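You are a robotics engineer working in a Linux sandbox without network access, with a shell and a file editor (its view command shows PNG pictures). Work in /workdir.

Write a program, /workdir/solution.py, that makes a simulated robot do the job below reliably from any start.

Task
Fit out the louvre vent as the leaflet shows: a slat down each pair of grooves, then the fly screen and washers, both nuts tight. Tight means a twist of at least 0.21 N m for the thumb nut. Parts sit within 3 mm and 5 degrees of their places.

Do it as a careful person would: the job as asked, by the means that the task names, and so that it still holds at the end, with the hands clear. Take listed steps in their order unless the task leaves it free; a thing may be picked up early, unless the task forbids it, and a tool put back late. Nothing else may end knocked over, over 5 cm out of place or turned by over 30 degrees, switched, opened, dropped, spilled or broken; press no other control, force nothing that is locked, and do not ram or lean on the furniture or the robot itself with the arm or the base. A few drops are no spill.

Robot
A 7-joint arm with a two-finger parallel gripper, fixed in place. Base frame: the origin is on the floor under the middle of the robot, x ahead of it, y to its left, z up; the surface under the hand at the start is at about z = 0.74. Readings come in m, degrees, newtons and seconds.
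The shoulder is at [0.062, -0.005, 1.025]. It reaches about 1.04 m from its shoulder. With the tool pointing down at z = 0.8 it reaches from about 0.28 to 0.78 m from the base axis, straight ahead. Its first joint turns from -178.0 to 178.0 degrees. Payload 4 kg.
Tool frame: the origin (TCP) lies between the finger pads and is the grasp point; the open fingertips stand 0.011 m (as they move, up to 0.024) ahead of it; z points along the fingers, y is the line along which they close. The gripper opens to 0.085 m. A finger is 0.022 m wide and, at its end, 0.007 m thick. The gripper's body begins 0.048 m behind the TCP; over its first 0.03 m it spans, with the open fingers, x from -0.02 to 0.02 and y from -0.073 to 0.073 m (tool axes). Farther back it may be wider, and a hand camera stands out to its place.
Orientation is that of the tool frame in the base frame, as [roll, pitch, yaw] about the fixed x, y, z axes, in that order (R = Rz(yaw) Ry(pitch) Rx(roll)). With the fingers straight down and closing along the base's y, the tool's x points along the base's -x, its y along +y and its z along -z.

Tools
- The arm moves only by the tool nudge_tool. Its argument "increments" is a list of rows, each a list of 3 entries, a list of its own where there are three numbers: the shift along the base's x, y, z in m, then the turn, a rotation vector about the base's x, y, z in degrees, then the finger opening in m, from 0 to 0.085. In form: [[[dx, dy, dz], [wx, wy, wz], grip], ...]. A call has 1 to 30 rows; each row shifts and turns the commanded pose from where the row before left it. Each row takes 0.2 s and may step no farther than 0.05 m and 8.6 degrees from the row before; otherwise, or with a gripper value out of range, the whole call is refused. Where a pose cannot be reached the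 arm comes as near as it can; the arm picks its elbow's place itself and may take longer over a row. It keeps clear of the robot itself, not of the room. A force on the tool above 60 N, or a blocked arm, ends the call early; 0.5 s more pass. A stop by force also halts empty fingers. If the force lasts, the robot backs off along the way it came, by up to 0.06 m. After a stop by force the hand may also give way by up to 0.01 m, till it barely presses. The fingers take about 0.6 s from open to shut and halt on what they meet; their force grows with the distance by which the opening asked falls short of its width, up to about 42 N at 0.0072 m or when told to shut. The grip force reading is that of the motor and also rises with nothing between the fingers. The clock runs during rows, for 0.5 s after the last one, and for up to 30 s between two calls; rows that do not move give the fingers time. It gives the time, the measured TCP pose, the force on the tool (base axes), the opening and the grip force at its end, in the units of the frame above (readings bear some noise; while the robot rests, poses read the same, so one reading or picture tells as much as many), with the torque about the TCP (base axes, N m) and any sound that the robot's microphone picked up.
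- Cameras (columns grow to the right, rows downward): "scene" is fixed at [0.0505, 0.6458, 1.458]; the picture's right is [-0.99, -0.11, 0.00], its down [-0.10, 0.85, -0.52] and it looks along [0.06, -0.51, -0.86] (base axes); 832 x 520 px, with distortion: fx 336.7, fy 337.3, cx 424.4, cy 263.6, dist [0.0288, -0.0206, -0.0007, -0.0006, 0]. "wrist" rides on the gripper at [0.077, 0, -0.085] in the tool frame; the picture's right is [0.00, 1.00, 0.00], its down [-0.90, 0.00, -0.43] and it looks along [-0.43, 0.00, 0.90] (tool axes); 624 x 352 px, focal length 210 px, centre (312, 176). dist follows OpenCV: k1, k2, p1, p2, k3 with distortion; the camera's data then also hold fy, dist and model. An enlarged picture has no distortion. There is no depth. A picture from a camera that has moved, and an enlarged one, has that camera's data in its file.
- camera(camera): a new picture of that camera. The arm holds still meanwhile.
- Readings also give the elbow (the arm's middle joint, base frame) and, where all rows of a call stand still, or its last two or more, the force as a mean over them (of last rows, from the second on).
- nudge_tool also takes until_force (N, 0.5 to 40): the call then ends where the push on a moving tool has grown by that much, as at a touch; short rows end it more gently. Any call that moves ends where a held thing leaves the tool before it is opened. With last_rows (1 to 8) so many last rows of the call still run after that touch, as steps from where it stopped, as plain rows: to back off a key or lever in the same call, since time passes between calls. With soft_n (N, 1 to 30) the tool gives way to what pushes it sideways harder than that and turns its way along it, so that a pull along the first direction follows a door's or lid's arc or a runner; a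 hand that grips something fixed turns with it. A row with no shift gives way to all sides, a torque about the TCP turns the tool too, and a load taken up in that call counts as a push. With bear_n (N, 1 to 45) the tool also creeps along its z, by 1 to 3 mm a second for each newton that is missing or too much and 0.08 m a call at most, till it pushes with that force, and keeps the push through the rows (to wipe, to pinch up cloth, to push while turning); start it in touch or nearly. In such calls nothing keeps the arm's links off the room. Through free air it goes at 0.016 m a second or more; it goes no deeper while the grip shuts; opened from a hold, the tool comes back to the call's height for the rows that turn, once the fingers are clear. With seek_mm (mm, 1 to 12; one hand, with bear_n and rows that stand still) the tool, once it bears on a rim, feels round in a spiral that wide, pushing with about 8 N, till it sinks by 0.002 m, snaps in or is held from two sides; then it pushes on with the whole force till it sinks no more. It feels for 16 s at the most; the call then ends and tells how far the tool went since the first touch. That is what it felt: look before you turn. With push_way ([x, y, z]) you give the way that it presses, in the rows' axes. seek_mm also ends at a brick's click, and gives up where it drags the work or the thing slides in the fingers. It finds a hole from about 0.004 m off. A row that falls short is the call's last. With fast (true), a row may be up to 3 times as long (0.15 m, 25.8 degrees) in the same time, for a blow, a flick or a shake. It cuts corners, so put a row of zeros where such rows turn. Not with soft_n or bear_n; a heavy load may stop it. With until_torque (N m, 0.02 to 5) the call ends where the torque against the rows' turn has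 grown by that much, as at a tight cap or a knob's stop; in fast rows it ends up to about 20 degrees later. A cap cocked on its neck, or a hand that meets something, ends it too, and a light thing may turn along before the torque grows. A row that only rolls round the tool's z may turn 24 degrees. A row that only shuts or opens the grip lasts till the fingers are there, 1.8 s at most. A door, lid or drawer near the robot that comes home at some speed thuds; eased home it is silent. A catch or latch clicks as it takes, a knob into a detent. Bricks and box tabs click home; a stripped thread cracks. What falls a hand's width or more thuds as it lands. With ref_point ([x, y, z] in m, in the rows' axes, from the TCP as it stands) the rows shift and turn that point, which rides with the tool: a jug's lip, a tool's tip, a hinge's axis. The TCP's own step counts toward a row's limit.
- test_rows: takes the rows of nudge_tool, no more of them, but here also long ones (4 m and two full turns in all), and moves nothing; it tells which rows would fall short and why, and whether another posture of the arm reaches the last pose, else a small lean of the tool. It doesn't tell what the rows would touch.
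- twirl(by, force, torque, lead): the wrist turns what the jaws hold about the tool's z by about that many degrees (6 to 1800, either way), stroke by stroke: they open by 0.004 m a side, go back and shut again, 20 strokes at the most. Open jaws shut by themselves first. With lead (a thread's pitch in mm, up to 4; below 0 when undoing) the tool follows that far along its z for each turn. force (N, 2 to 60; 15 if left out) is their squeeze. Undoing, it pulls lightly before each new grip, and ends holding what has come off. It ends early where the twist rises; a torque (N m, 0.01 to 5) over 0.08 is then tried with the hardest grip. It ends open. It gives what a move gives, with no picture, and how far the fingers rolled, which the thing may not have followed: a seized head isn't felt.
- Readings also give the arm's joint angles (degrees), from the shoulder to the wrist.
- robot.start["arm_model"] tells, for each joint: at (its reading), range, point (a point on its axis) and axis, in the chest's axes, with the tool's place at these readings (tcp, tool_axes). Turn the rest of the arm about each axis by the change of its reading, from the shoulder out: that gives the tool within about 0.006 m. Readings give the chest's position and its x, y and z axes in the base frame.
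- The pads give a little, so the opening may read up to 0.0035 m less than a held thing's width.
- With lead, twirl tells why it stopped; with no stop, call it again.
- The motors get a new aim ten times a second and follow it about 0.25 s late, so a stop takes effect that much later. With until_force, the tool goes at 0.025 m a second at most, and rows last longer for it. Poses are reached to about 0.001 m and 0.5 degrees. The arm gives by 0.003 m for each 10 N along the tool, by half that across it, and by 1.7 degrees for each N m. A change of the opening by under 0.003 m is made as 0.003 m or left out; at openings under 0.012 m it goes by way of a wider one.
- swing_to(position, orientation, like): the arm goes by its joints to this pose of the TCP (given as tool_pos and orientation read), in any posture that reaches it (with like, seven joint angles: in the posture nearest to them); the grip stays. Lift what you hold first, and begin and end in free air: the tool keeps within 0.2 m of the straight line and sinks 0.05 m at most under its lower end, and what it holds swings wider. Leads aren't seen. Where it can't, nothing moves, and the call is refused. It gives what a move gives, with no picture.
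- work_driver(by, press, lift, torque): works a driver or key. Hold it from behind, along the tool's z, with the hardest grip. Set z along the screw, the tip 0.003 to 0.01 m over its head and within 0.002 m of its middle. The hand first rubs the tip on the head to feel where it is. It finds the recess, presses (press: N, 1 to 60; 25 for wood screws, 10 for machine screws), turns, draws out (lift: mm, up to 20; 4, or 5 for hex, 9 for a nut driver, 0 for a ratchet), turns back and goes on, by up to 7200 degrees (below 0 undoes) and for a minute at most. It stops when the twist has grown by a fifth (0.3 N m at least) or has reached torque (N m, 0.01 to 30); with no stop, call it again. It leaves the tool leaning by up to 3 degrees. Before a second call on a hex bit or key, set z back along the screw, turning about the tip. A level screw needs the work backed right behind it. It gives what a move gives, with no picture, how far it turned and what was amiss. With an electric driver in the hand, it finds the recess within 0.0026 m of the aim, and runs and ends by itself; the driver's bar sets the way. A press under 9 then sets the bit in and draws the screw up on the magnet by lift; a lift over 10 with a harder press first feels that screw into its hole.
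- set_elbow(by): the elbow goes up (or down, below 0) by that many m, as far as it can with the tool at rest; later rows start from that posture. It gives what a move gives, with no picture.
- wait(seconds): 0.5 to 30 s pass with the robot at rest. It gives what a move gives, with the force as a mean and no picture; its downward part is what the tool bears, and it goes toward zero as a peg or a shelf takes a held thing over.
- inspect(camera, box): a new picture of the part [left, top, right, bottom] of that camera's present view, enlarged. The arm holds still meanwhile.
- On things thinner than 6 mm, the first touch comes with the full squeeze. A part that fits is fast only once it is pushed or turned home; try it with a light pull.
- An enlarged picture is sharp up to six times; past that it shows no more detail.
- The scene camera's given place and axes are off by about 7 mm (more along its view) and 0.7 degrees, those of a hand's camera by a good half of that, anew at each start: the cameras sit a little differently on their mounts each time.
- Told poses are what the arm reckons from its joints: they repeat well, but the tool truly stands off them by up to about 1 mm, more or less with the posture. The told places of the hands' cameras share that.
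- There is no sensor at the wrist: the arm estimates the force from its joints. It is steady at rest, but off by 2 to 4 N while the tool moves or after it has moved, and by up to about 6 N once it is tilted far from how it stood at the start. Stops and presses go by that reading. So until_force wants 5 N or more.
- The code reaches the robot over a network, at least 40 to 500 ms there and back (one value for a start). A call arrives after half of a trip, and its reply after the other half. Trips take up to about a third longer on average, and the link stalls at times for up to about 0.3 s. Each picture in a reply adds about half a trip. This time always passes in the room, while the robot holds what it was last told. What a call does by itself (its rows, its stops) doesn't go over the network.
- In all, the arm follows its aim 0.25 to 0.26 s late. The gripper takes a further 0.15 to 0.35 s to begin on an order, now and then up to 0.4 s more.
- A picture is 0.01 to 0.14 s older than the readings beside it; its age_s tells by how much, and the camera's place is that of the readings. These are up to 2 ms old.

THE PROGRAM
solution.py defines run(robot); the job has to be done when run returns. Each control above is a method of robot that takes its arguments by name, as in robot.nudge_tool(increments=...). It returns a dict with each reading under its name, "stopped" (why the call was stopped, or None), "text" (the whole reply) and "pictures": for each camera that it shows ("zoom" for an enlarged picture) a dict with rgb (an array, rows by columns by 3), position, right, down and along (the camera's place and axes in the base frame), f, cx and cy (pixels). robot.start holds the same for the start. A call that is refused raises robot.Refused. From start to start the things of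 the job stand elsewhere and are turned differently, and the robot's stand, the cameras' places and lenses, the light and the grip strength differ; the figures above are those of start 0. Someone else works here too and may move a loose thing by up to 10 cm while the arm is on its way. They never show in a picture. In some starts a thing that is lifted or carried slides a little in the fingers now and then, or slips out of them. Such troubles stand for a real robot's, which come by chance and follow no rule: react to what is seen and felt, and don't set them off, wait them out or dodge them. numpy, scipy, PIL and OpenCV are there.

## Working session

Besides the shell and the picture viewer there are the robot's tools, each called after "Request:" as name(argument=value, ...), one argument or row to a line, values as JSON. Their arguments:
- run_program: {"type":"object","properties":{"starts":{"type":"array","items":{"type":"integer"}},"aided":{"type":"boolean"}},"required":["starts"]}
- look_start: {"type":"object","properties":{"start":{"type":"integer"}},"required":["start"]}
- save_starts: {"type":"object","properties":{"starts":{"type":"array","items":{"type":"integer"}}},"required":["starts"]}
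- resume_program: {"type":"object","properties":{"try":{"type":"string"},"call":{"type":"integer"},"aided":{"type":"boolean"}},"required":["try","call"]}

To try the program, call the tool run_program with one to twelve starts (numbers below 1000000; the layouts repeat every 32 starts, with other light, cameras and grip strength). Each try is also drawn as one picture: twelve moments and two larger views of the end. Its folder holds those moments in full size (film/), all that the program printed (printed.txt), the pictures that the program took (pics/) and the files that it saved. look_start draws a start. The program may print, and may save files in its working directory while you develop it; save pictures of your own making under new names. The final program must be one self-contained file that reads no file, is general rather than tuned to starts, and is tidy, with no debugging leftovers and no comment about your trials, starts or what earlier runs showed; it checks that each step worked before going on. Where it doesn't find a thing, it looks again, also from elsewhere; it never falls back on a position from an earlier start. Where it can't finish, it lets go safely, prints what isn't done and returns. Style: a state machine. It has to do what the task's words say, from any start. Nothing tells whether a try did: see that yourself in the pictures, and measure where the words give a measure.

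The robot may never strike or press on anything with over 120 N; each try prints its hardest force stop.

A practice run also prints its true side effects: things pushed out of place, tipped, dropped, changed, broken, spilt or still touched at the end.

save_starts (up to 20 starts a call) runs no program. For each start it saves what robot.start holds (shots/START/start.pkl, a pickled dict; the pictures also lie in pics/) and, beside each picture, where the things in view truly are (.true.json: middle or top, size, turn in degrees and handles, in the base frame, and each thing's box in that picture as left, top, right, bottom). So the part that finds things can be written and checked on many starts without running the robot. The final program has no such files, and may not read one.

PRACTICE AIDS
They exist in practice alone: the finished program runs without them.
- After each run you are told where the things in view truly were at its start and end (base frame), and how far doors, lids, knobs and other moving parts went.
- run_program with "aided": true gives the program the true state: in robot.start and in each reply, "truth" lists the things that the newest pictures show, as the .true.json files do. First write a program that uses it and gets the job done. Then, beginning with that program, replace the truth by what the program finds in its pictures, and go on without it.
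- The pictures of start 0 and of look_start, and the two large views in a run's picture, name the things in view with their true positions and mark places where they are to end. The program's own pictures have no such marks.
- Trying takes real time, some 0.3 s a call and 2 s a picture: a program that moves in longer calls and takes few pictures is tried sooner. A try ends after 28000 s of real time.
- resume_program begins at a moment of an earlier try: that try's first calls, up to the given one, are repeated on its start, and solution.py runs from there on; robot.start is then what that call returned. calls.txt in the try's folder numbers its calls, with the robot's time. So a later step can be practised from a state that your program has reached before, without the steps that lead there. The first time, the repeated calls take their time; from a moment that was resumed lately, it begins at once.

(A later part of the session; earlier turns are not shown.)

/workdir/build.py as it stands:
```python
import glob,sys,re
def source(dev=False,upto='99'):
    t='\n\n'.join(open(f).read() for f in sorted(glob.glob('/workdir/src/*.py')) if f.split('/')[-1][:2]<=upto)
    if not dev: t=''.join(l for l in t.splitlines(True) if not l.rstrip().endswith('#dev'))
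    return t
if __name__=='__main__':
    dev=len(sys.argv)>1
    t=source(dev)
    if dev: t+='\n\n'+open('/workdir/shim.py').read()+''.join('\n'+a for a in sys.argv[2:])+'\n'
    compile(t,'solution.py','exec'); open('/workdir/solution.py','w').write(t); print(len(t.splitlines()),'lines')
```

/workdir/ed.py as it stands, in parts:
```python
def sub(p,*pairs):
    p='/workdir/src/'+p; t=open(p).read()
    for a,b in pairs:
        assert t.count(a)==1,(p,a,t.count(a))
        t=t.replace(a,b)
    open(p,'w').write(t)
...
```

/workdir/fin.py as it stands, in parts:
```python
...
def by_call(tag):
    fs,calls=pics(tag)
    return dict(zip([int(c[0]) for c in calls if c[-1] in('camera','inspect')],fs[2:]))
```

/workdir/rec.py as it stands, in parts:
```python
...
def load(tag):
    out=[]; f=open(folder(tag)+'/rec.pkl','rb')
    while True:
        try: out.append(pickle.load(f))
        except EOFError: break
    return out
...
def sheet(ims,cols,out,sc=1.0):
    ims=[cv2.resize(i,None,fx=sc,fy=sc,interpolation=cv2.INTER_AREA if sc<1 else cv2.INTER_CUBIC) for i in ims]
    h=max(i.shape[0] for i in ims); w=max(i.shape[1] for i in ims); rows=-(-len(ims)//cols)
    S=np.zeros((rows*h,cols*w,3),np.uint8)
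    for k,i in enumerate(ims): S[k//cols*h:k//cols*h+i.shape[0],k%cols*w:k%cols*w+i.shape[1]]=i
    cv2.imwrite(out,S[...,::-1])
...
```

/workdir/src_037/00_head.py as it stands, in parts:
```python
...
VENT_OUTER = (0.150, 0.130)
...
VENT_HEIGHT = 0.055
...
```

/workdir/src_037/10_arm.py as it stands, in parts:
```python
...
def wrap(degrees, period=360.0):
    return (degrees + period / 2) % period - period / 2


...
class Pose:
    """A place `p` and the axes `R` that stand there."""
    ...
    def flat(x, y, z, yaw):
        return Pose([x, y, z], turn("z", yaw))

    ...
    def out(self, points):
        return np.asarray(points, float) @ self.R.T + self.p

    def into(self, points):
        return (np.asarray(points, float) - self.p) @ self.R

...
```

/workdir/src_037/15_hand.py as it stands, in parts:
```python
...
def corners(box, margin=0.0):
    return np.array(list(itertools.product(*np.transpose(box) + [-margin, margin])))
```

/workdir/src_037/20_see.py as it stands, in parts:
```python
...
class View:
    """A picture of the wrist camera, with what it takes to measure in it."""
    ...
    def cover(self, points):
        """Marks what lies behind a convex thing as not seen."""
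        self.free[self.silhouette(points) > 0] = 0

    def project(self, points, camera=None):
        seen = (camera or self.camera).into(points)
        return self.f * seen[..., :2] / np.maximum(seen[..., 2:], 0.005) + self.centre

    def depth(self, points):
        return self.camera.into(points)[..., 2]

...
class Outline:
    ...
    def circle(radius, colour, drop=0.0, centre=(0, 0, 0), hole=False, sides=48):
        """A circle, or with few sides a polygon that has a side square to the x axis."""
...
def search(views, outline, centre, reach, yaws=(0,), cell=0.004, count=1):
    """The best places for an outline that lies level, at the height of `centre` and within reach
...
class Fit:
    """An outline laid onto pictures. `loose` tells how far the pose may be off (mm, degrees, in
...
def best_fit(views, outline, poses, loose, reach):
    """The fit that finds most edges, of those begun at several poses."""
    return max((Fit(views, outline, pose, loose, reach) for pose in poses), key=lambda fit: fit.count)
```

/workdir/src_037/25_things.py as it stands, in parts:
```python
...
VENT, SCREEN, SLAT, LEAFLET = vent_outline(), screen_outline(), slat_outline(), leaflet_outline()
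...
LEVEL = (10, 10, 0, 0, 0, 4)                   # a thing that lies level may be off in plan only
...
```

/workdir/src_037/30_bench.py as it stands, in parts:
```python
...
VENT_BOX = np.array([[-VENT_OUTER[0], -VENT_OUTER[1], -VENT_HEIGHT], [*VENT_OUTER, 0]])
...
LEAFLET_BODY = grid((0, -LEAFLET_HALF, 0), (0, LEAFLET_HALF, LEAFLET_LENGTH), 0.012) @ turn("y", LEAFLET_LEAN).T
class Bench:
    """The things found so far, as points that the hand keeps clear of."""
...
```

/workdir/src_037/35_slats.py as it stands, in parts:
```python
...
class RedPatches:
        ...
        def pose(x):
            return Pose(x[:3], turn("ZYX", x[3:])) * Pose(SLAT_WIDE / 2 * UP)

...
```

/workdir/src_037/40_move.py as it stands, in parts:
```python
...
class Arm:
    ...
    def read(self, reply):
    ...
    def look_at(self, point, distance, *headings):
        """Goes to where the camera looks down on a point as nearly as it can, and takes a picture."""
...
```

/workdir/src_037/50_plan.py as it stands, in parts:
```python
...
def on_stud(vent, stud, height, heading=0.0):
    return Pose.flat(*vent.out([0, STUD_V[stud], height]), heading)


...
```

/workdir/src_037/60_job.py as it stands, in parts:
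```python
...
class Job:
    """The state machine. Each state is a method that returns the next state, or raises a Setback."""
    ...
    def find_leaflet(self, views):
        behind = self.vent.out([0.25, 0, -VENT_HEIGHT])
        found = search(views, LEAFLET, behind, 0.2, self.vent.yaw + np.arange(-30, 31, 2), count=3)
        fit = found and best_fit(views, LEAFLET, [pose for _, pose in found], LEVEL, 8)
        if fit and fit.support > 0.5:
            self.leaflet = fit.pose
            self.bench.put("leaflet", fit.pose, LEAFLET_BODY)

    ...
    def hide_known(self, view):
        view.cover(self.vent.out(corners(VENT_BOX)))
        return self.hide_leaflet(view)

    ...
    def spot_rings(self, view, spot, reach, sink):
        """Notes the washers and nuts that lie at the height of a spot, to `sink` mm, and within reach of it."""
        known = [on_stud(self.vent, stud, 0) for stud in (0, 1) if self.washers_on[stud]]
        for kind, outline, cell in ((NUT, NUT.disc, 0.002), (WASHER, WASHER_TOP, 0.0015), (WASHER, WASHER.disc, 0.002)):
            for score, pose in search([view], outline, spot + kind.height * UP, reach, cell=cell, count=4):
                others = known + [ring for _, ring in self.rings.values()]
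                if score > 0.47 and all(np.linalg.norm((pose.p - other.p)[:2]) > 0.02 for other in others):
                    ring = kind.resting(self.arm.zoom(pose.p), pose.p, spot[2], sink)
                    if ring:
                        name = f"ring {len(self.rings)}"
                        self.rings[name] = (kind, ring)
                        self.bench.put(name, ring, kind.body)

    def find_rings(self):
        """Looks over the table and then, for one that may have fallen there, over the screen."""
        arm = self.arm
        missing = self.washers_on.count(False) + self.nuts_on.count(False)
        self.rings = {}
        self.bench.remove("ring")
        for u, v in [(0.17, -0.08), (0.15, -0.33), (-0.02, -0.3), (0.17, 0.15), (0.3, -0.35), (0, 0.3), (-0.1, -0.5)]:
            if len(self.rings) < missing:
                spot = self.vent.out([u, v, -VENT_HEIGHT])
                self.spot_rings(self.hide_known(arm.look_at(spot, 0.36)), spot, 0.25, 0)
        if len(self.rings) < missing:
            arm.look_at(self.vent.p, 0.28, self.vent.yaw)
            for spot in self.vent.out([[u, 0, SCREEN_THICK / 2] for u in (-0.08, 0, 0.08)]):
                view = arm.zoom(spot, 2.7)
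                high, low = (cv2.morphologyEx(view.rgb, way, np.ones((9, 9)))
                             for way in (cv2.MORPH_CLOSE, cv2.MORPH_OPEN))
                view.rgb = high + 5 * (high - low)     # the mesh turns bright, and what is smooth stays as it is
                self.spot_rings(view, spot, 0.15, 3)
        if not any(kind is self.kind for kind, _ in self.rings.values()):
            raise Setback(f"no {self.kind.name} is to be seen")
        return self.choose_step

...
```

Request:
run_program(
  starts=[131],
)

```text
start 131: the program ran to its end; ended at 815 s after 239 calls; force stops 0; side effects: none; picture: runs/038_start131/film.png
truly, at the start (base frame, m): louvre slat middle [0.345, 0.493, 0.775], turned -97.0 degrees; louvre slat middle [0.391, 0.487, 0.775], turned -97.0 degrees; louvre slat middle [0.437, 0.482, 0.775], turned -97.0 degrees; louvre slat middle [0.482, 0.476, 0.775], turned -97.0 degrees; louvre slat middle [0.528, 0.471, 0.775], turned -97.0 degrees; louvre slat middle [0.574, 0.465, 0.775], turned -97.0 degrees; fly screen middle [0.436, -0.137, 0.755], turned -92.0 degrees; rubber washer middle [0.757, -0.087, 0.744], turned 150.0 degrees; rubber washer middle [0.604, -0.092, 0.744], turned -78.0 degrees; thumb nut middle [0.716, -0.231, 0.748], turned -160.0 degrees; thumb nut middle [0.608, -0.245, 0.748], turned -163.0 degrees; louvre frame middle [0.45, 0.15, 0.782], turned -90.0 degrees; leaflet middle [0.794, 0.26, 0.873], turned -84.0 degrees; slat rack middle [0.46, 0.479, 0.753], turned -97.0 degrees
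truly, at the end (base frame, m): louvre slat middle [0.345, 0.493, 0.775], turned -97.0 degrees; louvre slat middle [0.391, 0.487, 0.775], turned -97.0 degrees; louvre slat middle [0.437, 0.482, 0.775], turned -97.0 degrees; louvre slat middle [0.482, 0.476, 0.775], turned -97.0 degrees; louvre slat middle [0.528, 0.471, 0.775], turned -97.0 degrees; louvre slat middle [0.574, 0.465, 0.775], turned -97.0 degrees; fly screen middle [0.449, 0.15, 0.81], turned -90.0 degrees; rubber washer middle [0.45, 0.037, 0.807], turned -115.0 degrees; rubber washer middle [0.45, 0.265, 0.807], turned -158.0 degrees; thumb nut middle [0.45, 0.264, 0.819], turned 111.0 degrees; thumb nut middle [0.45, 0.036, 0.819], turned -65.0 degrees; louvre frame middle [0.45, 0.15, 0.782], turned -90.0 degrees; leaflet middle [0.794, 0.26, 0.873], turned -84.0 degrees
done: six slats, the fly screen and both washers are in place, and both nuts are tight
```

```bash
cd /workdir; grep -n "best_fit\|<genexpr>\|mount\|seat" runs/038_start131/log.txt | head -12; grep -v " fit " runs/038_start131/log.txt | sed -n '/STATE find_rings/,+40p' | cut -c1-140; head -32 runs/037_start131/calls.txt | tr '\n' ';'; echo; head -32 runs/038_start131/calls.txt | tr '\n' ';'; md5sum runs/03[78]_start131/pics/00*_wrist.png
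```

```text
6:7 17s fit [0.15 -7.24 0.00 0.00 0.00 -0.52] sup 0.93 126 doubt [0.17 0.62 0.00 0.00 0.00 0.08] views (7) <genexpr>
7:7 17s fit [-1.13 0.78 0.00 0.00 0.00 1.49] sup 0.71 95 doubt [0.19 1.23 0.00 0.00 0.00 0.10] views (7) <genexpr>
8:7 17s fit [-2.33 5.96 0.00 0.00 0.00 -0.12] sup 0.62 96 doubt [0.27 0.98 0.00 0.00 0.00 0.14] views (7) <genexpr>
21:27 60s mount [-1.70 -2.31 -0.0195 -0.1705 -0.0064 0.2290] vent [0.4491 0.1504 0.7954] -0.1003 10
22:27 60s seat [0.1959 0.0436 0.1053]
23:27 60s fit [-0.01 -8.89 0.00 0.00 0.00 -0.37] sup 0.79 603 doubt [0.08 0.21 0.00 0.00 0.00 0.04] views (20 22 24 27) <genexpr>
24:27 60s fit [-0.68 -1.80 0.00 0.00 0.00 -0.38] sup 0.66 498 doubt [0.10 0.20 0.00 0.00 0.00 0.06] views (20 22 24 27) <genexpr>
25:27 60s fit [-2.03 4.50 0.00 0.00 0.00 -1.62] sup 0.34 363 doubt [0.11 0.34 0.00 0.00 0.00 0.05] views (20 22 24 27) <genexpr>
36:31 71s fit [0.00 -0.00 -0.00 -0.00 -0.00 0.00] sup 0.94 335 doubt [0.39 0.21 0.73 0.44 0.60 0.13] views (31) <genexpr>
37:31 71s fit [0.05 -0.00 0.08 0.03 0.01 -0.00] sup 0.53 188 doubt [1.22 0.24 1.52 0.82 0.78 0.20] views (31) <genexpr>
38:31 71s fit [0.01 -0.00 -0.05 -0.02 0.00 0.00] sup 0.94 335 doubt [0.39 0.21 0.73 0.44 0.60 0.13] views (31) <genexpr>
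39:31 71s fit [0.28 0.17 0.69 0.23 0.17 -0.12] sup 0.41 151 doubt [0.66 0.73 1.72 0.55 0.78 0.34] views (31) <genexpr>
57 133s STATE find_rings
58 136s travel [0.5610 0.0625 1.00] q [7 21 0 90 0 57 0] legs 1 off 0
60 136s ring washer 0.9908 108 [0.6023 -0.0922 0.7476] [0.0000 0.0000 1.00]
61 136s ring washer 0.9735 110 [0.7551 -0.0878 0.7476] [0.0000 0.0000 1.00]
62 142s travel [0.5431 -0.1617 1.00] q [-19 21 0 89 0 58 0] legs 1 off 0
64 142s ring nut 0.9914 115 [0.7144 -0.2308 0.7556] [0.0000 0.0000 1.00]
65 142s ring nut 0.9500 95 [0.6063 -0.2440 0.7556] [0.0000 0.0000 1.00]
66 142s ring washer 0.0641 5 [0.6132 -0.2205 0.7476] [0.0000 0.0000 1.00]
67 142s ring washer 0.0556 6 [0.7137 -0.2067 0.7476] [0.0000 0.0000 1.00]
67 142s STATE choose_step
67 142s STATE take_ring
67 142s plan washer -15.00 [0.0000 0.0000 0.0180] -90.11
68 149s travel [0.6023 -0.0922 0.8556] q [-10 43 0 80 0 57 -5] legs 1 off 0
78 163s gripped 0.0200
79 168s STATE fit_ring
82 178s travel [0.4487 0.2639 0.8859] q [34 31 0 95 0 53 -124] legs 3 off 2
83 178s ring moved [0.9363 -0.8293 1.01] [-0.0000 -0.5963 0.0000] 0.9259
93 191s enter [0.0000 0.0000] [-0.1432 0.2557 -7.55] [-1.50 2.40 2.40]
94 192s down [-0.4220 -0.2753 0.5590] [-0.6000 2.30 0.9000]
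96 195s STATE check_ring
97 195s ring height washer [-0.5610 -0.1914 0.1792] 0.8421
97 195s STATE step_done
97 195s STATE choose_step
97 195s STATE take_ring
97 195s plan washer 0.0000 [0.0000 0.0000 0.0180] 89.83
100 206s travel [0.7551 -0.0878 0.8556] q [-7 67 0 28 0 86 7] legs 3 off 0
114 226s gripped 0.0204
115 230s STATE fit_ring
117 237s travel [0.4489 0.0356 0.8861] q [5 23 0 111 0 46 84] legs 2 off 0
118 237s ring moved [-0.7059 -0.4217 0.1302] [-0.0000 0.8131 -0.0000] 1.00
128 251s enter [0.0000 0.0000] [0.0677 0.8559 -7.23] [0.3000 2.00 1.20]
129 252s down [0.4338 -0.2893 0.6751] [-0.9000 -0.4000 1.30]
131 256s STATE check_ring
132 256s ring height washer [0.6083 -0.4185 -0.3652] 0.8870
132 256s STATE step_done
132 256s STATE choose_step
132 256s STATE take_ring
132 256s plan nut -25.50 [0.0000 0.0000 0.0094] -90.06
134 264s travel [0.7144 -0.2308 0.8551] q [-19 65 0 32 0 83 -6] legs 2 off 0
146 280s gripped 0.0300
147 285s STATE fit_ring
1 1.4 s nudge_tool;2 4.5 s swing_to;3 4.9 s camera;4 10.5 s swing_to;5 14.6 s swing_to;6 16.8 s swing_to;7 17.3 s camera;8 21.5 s swing_to;9 25.5 s swing_to;10 27.6 s swing_to;11 28.0 s camera;12 31.1 s swing_to;13 31.5 s camera;14 35.7 s swing_to;15 37.7 s swing_to;16 38.1 s camera;17 41.3 s swing_to;18 41.8 s camera;19 44.9 s swing_to;20 45.3 s camera;21 48.2 s swing_to;22 48.6 s camera;23 51.5 s swing_to;24 51.9 s camera;25 56.5 s swing_to;26 58.6 s swing_to;27 59.0 s camera;28 65.4 s swing_to;29 68.1 s swing_to;30 71.3 s swing_to;31 74.3 s swing_to;32 78.4 s swing_to;
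1 1.4 s nudge_tool;2 4.5 s swing_to;3 4.9 s camera;4 11.0 s swing_to;5 15.1 s swing_to;6 17.4 s swing_to;7 17.8 s camera;8 22.1 s swing_to;9 26.1 s swing_to;10 28.1 s swing_to;11 28.6 s camera;12 31.6 s swing_to;13 32.0 s camera;14 36.3 s swing_to;15 38.3 s swing_to;16 38.7 s camera;17 42.0 s swing_to;18 42.4 s camera;19 45.7 s swing_to;20 46.1 s camera;21 49.1 s swing_to;22 49.6 s camera;23 52.5 s swing_to;24 53.0 s camera;25 57.6 s swing_to;26 59.6 s swing_to;27 60.1 s camera;28 65.9 s swing_to;29 69.5 s swing_to;30 71.3 s swing_to;31 71.8 s camera;32 94.0 s swing_to;cb3cf483c27dab09c692be4cba5eb4c1  runs/037_start131/pics/000_wrist.png
76e03d06cbd251097afd8633cdbb20f8  runs/037_start131/pics/003_wrist.png
4debf52a5fddbe1358da0d16ae98524a  runs/037_start131/pics/009_wrist.png
cb3cf483c27dab09c692be4cba5eb4c1  runs/038_start131/pics/000_wrist.png
6e309e142bc26c6c665d8f699057fb52  runs/038_start131/pics/003_wrist.png
5326aede4cf991a94aeec2d2829bbe9c  runs/038_start131/pics/009_wrist.png
```

```bash
cd /workdir; cat > t49.py <<'E'
"""the leaflet as found from the pictures of a final-build try"""
import json,sys,numpy as np,cv2,fin
from rec import *
P=fin.by_call('037_start131'); mount=np.array([-1.70,-2.31,-0.0195,-0.1705,-0.0064,0.2290])
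def V(n,gap=0.02,m=mount):
    j=json.load(open(P[n][:-3]+'json')); return View(dict(j,rgb=cv2.imread(P[n])[...,::-1]),m,gap)
vent=Pose.flat(0.4491,0.1504,0.7954,-0.1)
ns=[n for n in sorted(P) if n<=27]; print(ns)
if __name__=='__main__':
  for views in ([V(7,m=np.zeros(6))],[V(n) for n in ns]):
    behind=vent.out([0.25,0,-VENT_HEIGHT])
    found=search(views,LEAFLET,behind,0.2,vent.yaw+np.arange(-30,31,2),count=3)
    for s,p in found:
        f=Fit(views,LEAFLET,p,LEVEL,8); print('%.2f'%s,p.p.round(3),round(p.yaw),'->',f.pose.p.round(3),round(f.pose.yaw,1),'%.2f'%f.support,f.count)
    fit=best_fit(views,LEAFLET,[p for _,p in found],LEVEL,8)
  ims=[]
  for n in (467,469,474,476):
    v=V(n,0.03); v.cover(vent.out(corners(VENT_BOX))); pts=fit.pose.out(LEAFLET_BODY); v.cover(pts[v.depth(pts)>0.02])
    im=v.rgb.copy(); im[v.free==0]=im[v.free==0]*0.5+[100,0,100]
    for c in ([0.757,-0.087,0.748],[0.604,-0.092,0.748]):
        x,y=v.project(np.array(c)); cv2.circle(im,(int(x),int(y)),14,(0,255,255),1)
    ims.append(im.clip(0,255).astype(np.uint8))
  sheet(ims,2,'v1.png',1.2)
E
python t49.py
```

```text
[3, 7, 11, 13, 16, 18, 20, 22, 24, 27]
0.67 [0.699 0.25  0.74 ] 6 -> [0.698 0.252 0.74 ] 5.6 0.93 125
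0.57 [0.703 0.194 0.74 ] 4 -> [0.703 0.196 0.74 ] 5.6 0.73 96
0.50 [0.563 0.082 0.74 ] 2 -> [0.563 0.082 0.74 ] 0.5 0.48 74
0.65 [0.699 0.254 0.74 ] 6 -> [0.7   0.249 0.74 ] 5.5 0.76 577
0.45 [0.711 0.142 0.74 ] 6 -> [0.71 0.14 0.74] 5.4 0.66 501
0.44 [0.567 0.022 0.74 ] 0 -> [0.564 0.023 0.74 ] 0.1 0.59 634
```

View /workdir/v1.png

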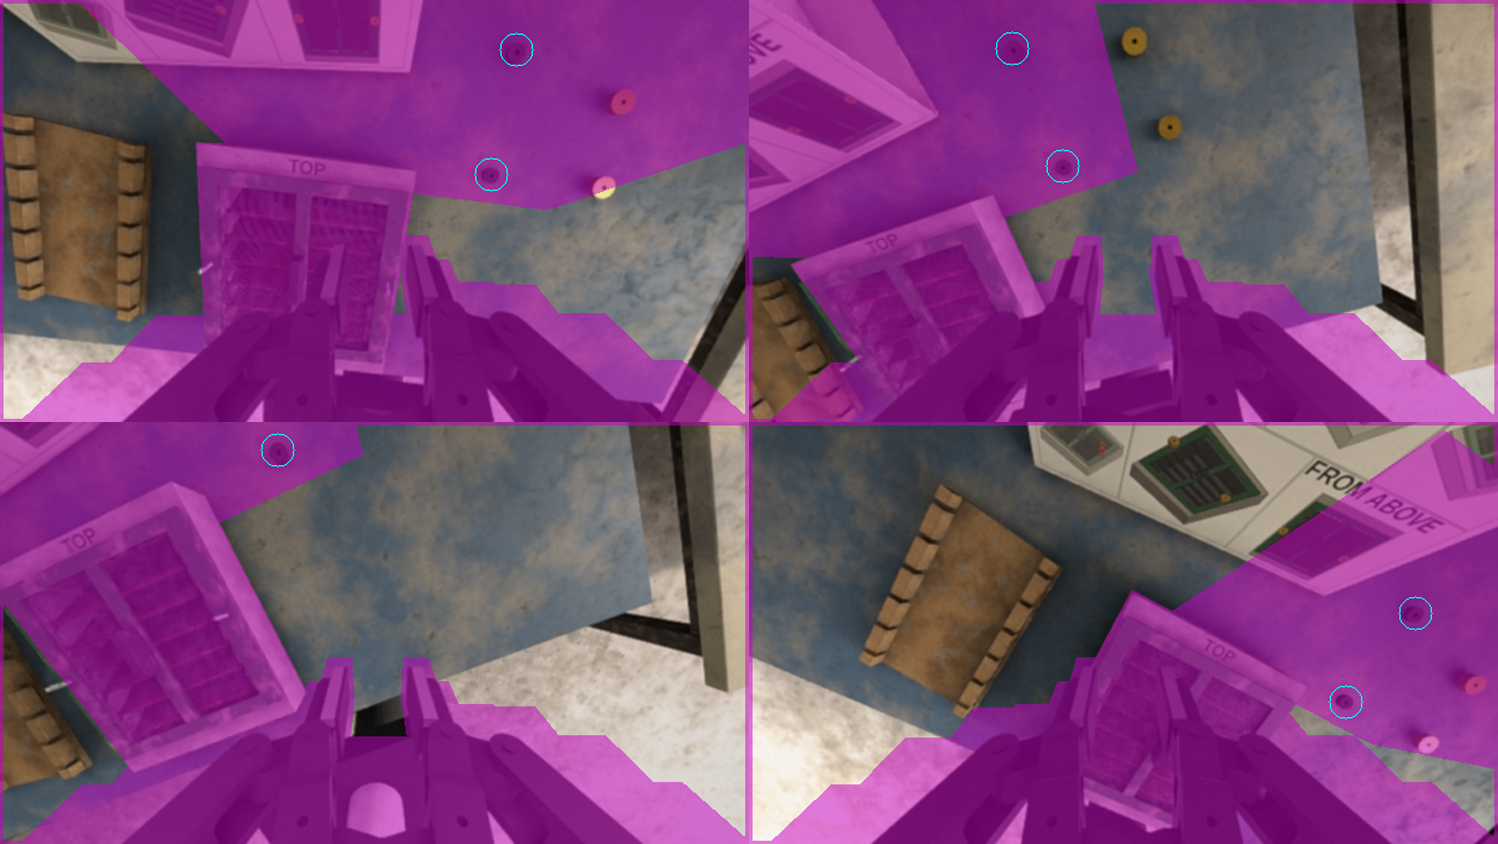

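```bash
cd /workdir; cat > leafset.py <<'E'
"""calibration views of recorded tries -> leafset.pkl"""
import glob,os,re,json,pickle,cv2,numpy as np,fin
out=[]
for d in sorted(glob.glob('runs/0[23]*_start*')):
    tag=os.path.basename(d)
    if int(tag[:3])<23 or not os.path.exists(d+'/rec.pkl') or not os.path.exists(d+'/log.txt'): continue
    L=open(d+'/log.txt').read().split('\n')
    m=[x for x in (re.match(r'(\d+) \d+s mount \[(.*?)\] vent \[(.*?)\] (\S+)',l) for l in L) if x]
    if not m: continue
    m=m[0]; n=int(m[1]); V=[]; f=open(d+'/rec.pkl','rb')
    while True:
        r=pickle.load(f)
        if r['kind']!='call': continue
        if r['name']=='camera': V.append((r['n'],r['reply']['pictures']['wrist']))
        if r['n']>=n: break
    out.append(dict(tag=tag,mount=np.array(m[2].split(),float),vent=(np.array(m[3].split(),float),float(m[4])),views=V))
P=fin.by_call('037_start131')
V=[(n,dict(json.load(open(P[n][:-3]+'json')),rgb=cv2.imencode('.png',cv2.imread(P[n])[...,::-1])[1])) for n in sorted(P) if n<=27]
out.append(dict(tag='037_start131',mount=np.array([-1.70,-2.31,-0.0195,-0.1705,-0.0064,0.2290]),vent=(np.array([0.4491,0.1504,0.7954]),-0.1),views=V))
pickle.dump(out,open('leafset.pkl','wb')); print(len(out))
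E
python leafset.py; cat > t50.py <<'E'
"""leaflet candidates, in vent coordinates"""
import pickle,sys,numpy as np,cv2
from rec import *
for d in pickle.load(open('leafset.pkl','rb')):
    vent=Pose.flat(*d['vent'][0],d['vent'][1])
    views=[View(dict(p,rgb=cv2.imdecode(p['rgb'],1)),d['mount'],0.02) for n,p in d['views']]
    found=search(views,LEAFLET,vent.out([0.25,0,-VENT_HEIGHT]),0.2,vent.yaw+np.arange(-30,31,2),count=3)
    F=[Fit(views,LEAFLET,p,LEVEL,8) for s,p in found]
    a=int(np.argmax([f.count for f in F])); b=int(np.argmax([f.support for f in F]))
    print(d['tag'].replace('start',''),a,b,' | '.join('%.2f u%3d v%4d y%3d s%.2f n%d'%(s,*(vent.into(f.pose.p)[:2]*1e3),wrap(f.pose.yaw-vent.yaw),f.support,f.count) for (s,_),f in zip(found,F)),flush=True)
E
time python t50.py > /tmp/t50.out; awk '$2!=0||$3!=0' /tmp/t50.out; echo; wc -l /tmp/t50.out; cut -d'|' -f1 /tmp/t50.out | sed 's/u/u /;s/v/v /;s/y/y /;s/ s0/ s 0/;s/ s1/ s 1/' | awk '{print $4,$6,$8,$10,$12}' | python -c "
import sys,numpy as np
A=np.loadtxt(sys.stdin); print(A.min(0),A.max(0))"
```

```text
104
023_41 1 1 0.58 u273 v -33 y -2 s0.77 n575 | 0.58 u273 v -24 y -2 s0.78 n583 | 0.52 u270 v -92 y -2 s0.69 n492
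023_42 0 1 0.39 u 94 v  79 y  0 s0.35 n303 | 0.38 u284 v -46 y 12 s0.53 n220 | 0.37 u272 v   7 y 12 s0.49 n201
024_33 1 1 0.60 u269 v -73 y  0 s0.89 n606 | 0.60 u269 v -62 y  0 s0.90 n619 | 0.52 u268 v-135 y  0 s0.76 n480
024_43 1 1 0.61 u269 v -90 y  4 s0.83 n618 | 0.61 u268 v -79 y  4 s0.84 n629 | 0.50 u263 v -14 y  4 s0.62 n472
025_53 1 1 0.62 u252 v -92 y  0 s0.90 n658 | 0.62 u252 v -82 y  0 s0.93 n689 | 0.51 u252 v -20 y  0 s0.71 n555
027_85 0 1 0.60 u253 v -82 y  0 s0.91 n661 | 0.60 u253 v -93 y  0 s0.91 n656 | 0.50 u253 v -20 y  0 s0.70 n536
032_108 1 1 0.60 u274 v -35 y  0 s0.72 n533 | 0.60 u274 v -24 y  0 s0.72 n535 | 0.51 u274 v -96 y  0 s0.56 n430
037_131 2 0 0.65 u250 v  99 y  5 s0.76 n577 | 0.45 u261 v  -9 y  5 s0.66 n501 | 0.44 u115 v-126 y  0 s0.59 n634

104 /tmp/t50.out
[  0.39  94.   -92.    -9.     0.35] [  0.66 280.    99.    11.     0.93]
real	1m53.416s
user	1m52.819s
sys	0m0.482s
```

```bash
cd /workdir; grep -n "overviews" src/*.py; sed -n 266,300p src/60_job.py; grep -n "VENT_OUTER =\|VENT_OUTER," src/00_head.py; grep "_42\|_106\|_74\|_96\|_64" /tmp/t50.out; sed -n 1,20p src/00_head.py
```

```text
src/60_job.py:21:        self.overviews = []                    # the first pictures of the bench
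src/60_job.py:158:            self.overviews = [arm.look_at(spot, 0.42, azimuth + 90)]
src/60_job.py:159:            vent = self.spot_vent(self.overviews[0], spot, 0.4, range(-90, 90, 2))
src/60_job.py:185:        arm, views = self.arm, self.overviews
src/60_job.py:274:            top[:2] = RedPatches(list(map(self.hide_known, self.overviews))).densest(top, 0.6)[0][:2]

    def find_slats(self):
        """Looks for slats in the rack and then, if some are missing, all round."""
        arm, bench = self.arm, self.bench
        top = np.r_[self.vent.p[:2], bench.table + SLAT_RACKED]
        if self.rack:
            top[:2] = self.rack.p[:2]
        else:
            top[:2] = RedPatches(list(map(self.hide_known, self.overviews))).densest(top, 0.6)[0][:2]
        views = [self.hide_leaflet(view) for view in arm.look_round(top, 0.36)]
        bench.remove("slat loose")
        earlier, self.racked, self.strays = self.racked.values(), {}, {}
        for slat in racked_slats(views, top, earlier):
            self.note_slat(self.racked, slat)
        if len(self.racked) == SLATS:
            self.rack = Pose.flat(*np.mean([slat.p[:2] for slat in self.racked.values()], 0), bench.table, slat.yaw)
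            bench.put("rack", self.rack, RACK_BODY)
        for spot in [top, *self.vent.out([[0, 0, 0], [0.05, -0.3, 0], [0.2, 0.45, 0], [0.25, 0.15, 0]])]:
            while self.seated + len(self.racked) + len(self.strays) < SLATS:
                views = views or [arm.look_at(spot, 0.42)]
                near, amount = self.red_patches(views).densest(np.r_[spot[:2], bench.table + 0.03], 0.3)
                note("red at", near, amount)  #dev
                stray = amount > 0.03 and self.red_patches(arm.look_round(near, 0.3)).stray_slat(near, bench.table)
                if not stray:
                    break
                self.note_slat(self.strays, stray)
            views = None
        note("slats", len(self.racked), len(self.strays))  #dev
        if not (self.racked or self.strays):
            raise Setback("no slat is to be seen")
        self.slats_known = True
        return self.choose_step

    def choose_slat(self):
        """Fallen slats come first: by their faces if a finger gets under them, else by their edges.
20:VENT_OUTER = (0.150, 0.130)
023_42 0 1 0.39 u 94 v  79 y  0 s0.35 n303 | 0.38 u284 v -46 y 12 s0.53 n220 | 0.37 u272 v   7 y 12 s0.49 n201
026_64 0 0 0.66 u236 v  69 y  4 s0.90 n716 | 0.43 u227 v 198 y  4 s0.77 n557 | 0.42 u249 v -96 y  4 s0.60 n459
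028_96 0 0 0.65 u236 v  69 y  4 s0.91 n727 | 0.48 u226 v 198 y  4 s0.78 n572 | 0.48 u230 v 151 y  4 s0.74 n566
029_96 0 0 0.65 u236 v  69 y  4 s0.91 n730 | 0.47 u230 v 150 y  4 s0.74 n566 | 0.47 u226 v 198 y  4 s0.78 n568
030_96 0 0 0.65 u236 v  68 y  4 s0.90 n725 | 0.47 u226 v 198 y  4 s0.78 n568 | 0.44 u248 v -93 y  4 s0.58 n443
031_96 0 0 0.65 u236 v  68 y  4 s0.91 n729 | 0.57 u240 v  14 y  4 s0.75 n591 | 0.47 u226 v 198 y  4 s0.78 n567
032_106 0 0 0.58 u238 v -84 y -9 s0.89 n703 | 0.38 u258 v  31 y -9 s0.64 n536 | 0.33 u146 v 118 y -9 s0.23 n225
"""Fit out the louvre vent: six slats, the fly screen, two washers and two thumb nuts.

A state machine does the job. Things are found and measured with the wrist camera, by
fitting their known outlines to the pictures. The vent's own axes are u (toward its TOP
mark), v (to the left of that) and up, from the middle of its top face.
"""

import itertools
from types import SimpleNamespace

import cv2
import numpy as np
from scipy.optimize import differential_evolution
from scipy.spatial.transform import Rotation

# ---------------------------------------------------------------- the kit (m, degrees)

TABLE_Z = 0.74

VENT_OUTER = (0.150, 0.130)
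```

```bash
cd /workdir; grep "mount" runs/023_start42/log.txt runs/032_start106/log.txt | cut -c1-170
python - <<'E'
from ed import *
sub('60_job.py',('''        behind = self.vent.out([0.25, 0, -VENT_HEIGHT])
        found = search(views, LEAFLET, behind, 0.2, self.vent.yaw + np.arange(-30, 31, 2), count=3)
        fit = found and best_fit(views, LEAFLET, [pose for _, pose in found], LEVEL, 8)
''','''        """The leaflet stands behind the vent, whose own edges look much like its foot."""
        behind = self.vent.out([0.25, 0, -VENT_HEIGHT])
        found = search(views, LEAFLET, behind, 0.2, self.vent.yaw + np.arange(-30, 31, 2), count=6)
        poses = [pose for _, pose in found if self.vent.into(pose.p)[0] > VENT_OUTER[0] + 0.03]
        fit = poses and best_fit(views, LEAFLET, poses[:3], LEVEL, 8)
'''),
('''        """Looks over the table and then, for one that may have fallen there, over the screen."""
''','''        """Looks over the table, from nearer at each try, and then over the screen for one that has fallen there."""
'''),
('''self.spot_rings(self.hide_known(arm.look_at(spot, 0.36)), spot, 0.25, 0)''','''self.spot_rings(self.hide_known(arm.look_at(spot, 0.36 - 0.01 * self.setbacks)), spot, 0.25, 0)'''),
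('''                if score > 0.47 and all(np.linalg.norm((pose.p - other.p)[:2]) > 0.02 for other in others):''',
'''                if score > least and all(np.linalg.norm((pose.p - other.p)[:2]) > 0.02 for other in others):'''),
('''        known = [on_stud(self.vent, stud, 0) for stud in (0, 1) if self.washers_on[stud]]
''','''        known = [on_stud(self.vent, stud, 0) for stud in (0, 1) if self.washers_on[stud]]
        least = 0.47 - 0.02 * self.setbacks    # each new try takes a close look at fainter marks
'''))
E
cat > t51.py <<'E'
"""the leaflet as the present source finds it, in vent coordinates"""
import pickle,sys,numpy as np,cv2
from rec import *
for d in pickle.load(open('leafset.pkl','rb')):
    job=Job.__new__(Job); job.vent=vent=Pose.flat(*d['vent'][0],d['vent'][1]); job.bench=Bench(np.zeros(3)); row=[]
    for views in([View(dict(p,rgb=cv2.imdecode(p['rgb'],1)),m,0.02) for n,p in vs] for vs,m in((d['views'][1:2],np.zeros(6)),(d['views'],d['mount']))):
        job.leaflet=None; job.find_leaflet(views); L=job.leaflet
        row.append('%4d %4d %3d'%(*(vent.into(L.p)[:2]*1e3),wrap(L.yaw-vent.yaw)) if L else 'none none none')
    s=int(d['tag'].split('start')[1]); print('%2d'%(s%32),d['tag'].replace('start',''),' | '.join(row),flush=True)
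E
time python t51.py | sort -n > /tmp/t51.out; python - <<'E'
import collections,numpy as np
G=collections.defaultdict(list)
for l in open('/tmp/t51.out'):
    w=l.replace('|','').replace('none','nan').split(); G[int(w[0])].append((w[1],np.array(w[2:],float)))
for k,v in G.items():
    m=np.nanmedian([a[3:] for _,a in v],0)
    print(k,m,len(v),[(t,a.tolist()) for t,a in v if not(abs(a[:3]-m)<[15,25,3]).all() or not(abs(a[3:]-m)<[8,15,3]).all()])
E
```

```text
runs/023_start42/log.txt:23 54s mount [1.26 0.5831 -0.3628 -0.1278 -0.2308 -0.3317] vent [0.2888 -0.2427 0.7945] -135.14 8
runs/023_start42/log.txt:54 124s mount [-2.39 -0.5607 4.15 -0.2027 0.3210 0.0343] vent [0.3539 -0.2832 0.7945] -45.11 10
runs/032_start106/log.txt:31 75s mount [3.05 -2.22 0.3948 0.1424 -0.0122 0.3985] vent [0.3529 -0.2819 0.7951] -44.98 10
0 [236.  68.   4.] 7 []
1 [269. -62.   0.] 5 []
2 [228. -51.  11.] 3 []
3 [250.5  99.    5. ] 6 []
4 [255. -27.  -1.] 2 []
5 [254. -65.   4.] 3 []
6 [246.  83.   1.] 2 []
7 [235.5  24.5  -1. ] 4 []
8 [280.  -1.  -1.] 3 []
9 [272. -24.  -2.] 2 []
10 [261.  -65.    1.5] 2 [('023_42', [nan, nan, nan, 284.0, -46.0, 12.0]), ('032_106', [235.0, -85.0, -9.0, 238.0, -84.0, -9.0])]
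11 [268. -79.   4.] 3 []
12 [274. -26.   0.] 3 []
13 [257. -45.  -4.] 4 []
14 [272.  26.  -1.] 3 []
15 [252. -30.   1.] 3 []
16 [258.   21.5  -4. ] 4 []
17 [246.  27.   3.] 3 []
18 [248.  31.  -1.] 3 []
19 [234.  62.   1.] 3 []
20 [215.  52.   0.] 3 []
21 [252. -82.   0.] 3 []
22 [237.  59.   0.] 3 []
23 [257.  -6.   2.] 4 []
24 [201.  59.   3.] 3 []
25 [271.  67.   1.] 3 []
26 [259. -24.  -3.] 5 []
27 [258.   6.  -3.] 4 []
28 [260.5  -9.5  -1. ] 2 []
29 [253.5  -2.    0. ] 2 []
30 [246.5   7.   -4. ] 2 []
31 [269.  29.   0.] 2 []
real	2m54.464s
user	2m52.919s
sys	0m0.754s
```

```bash
cd /workdir; python build.py dev
```

```text
2104 lines
```

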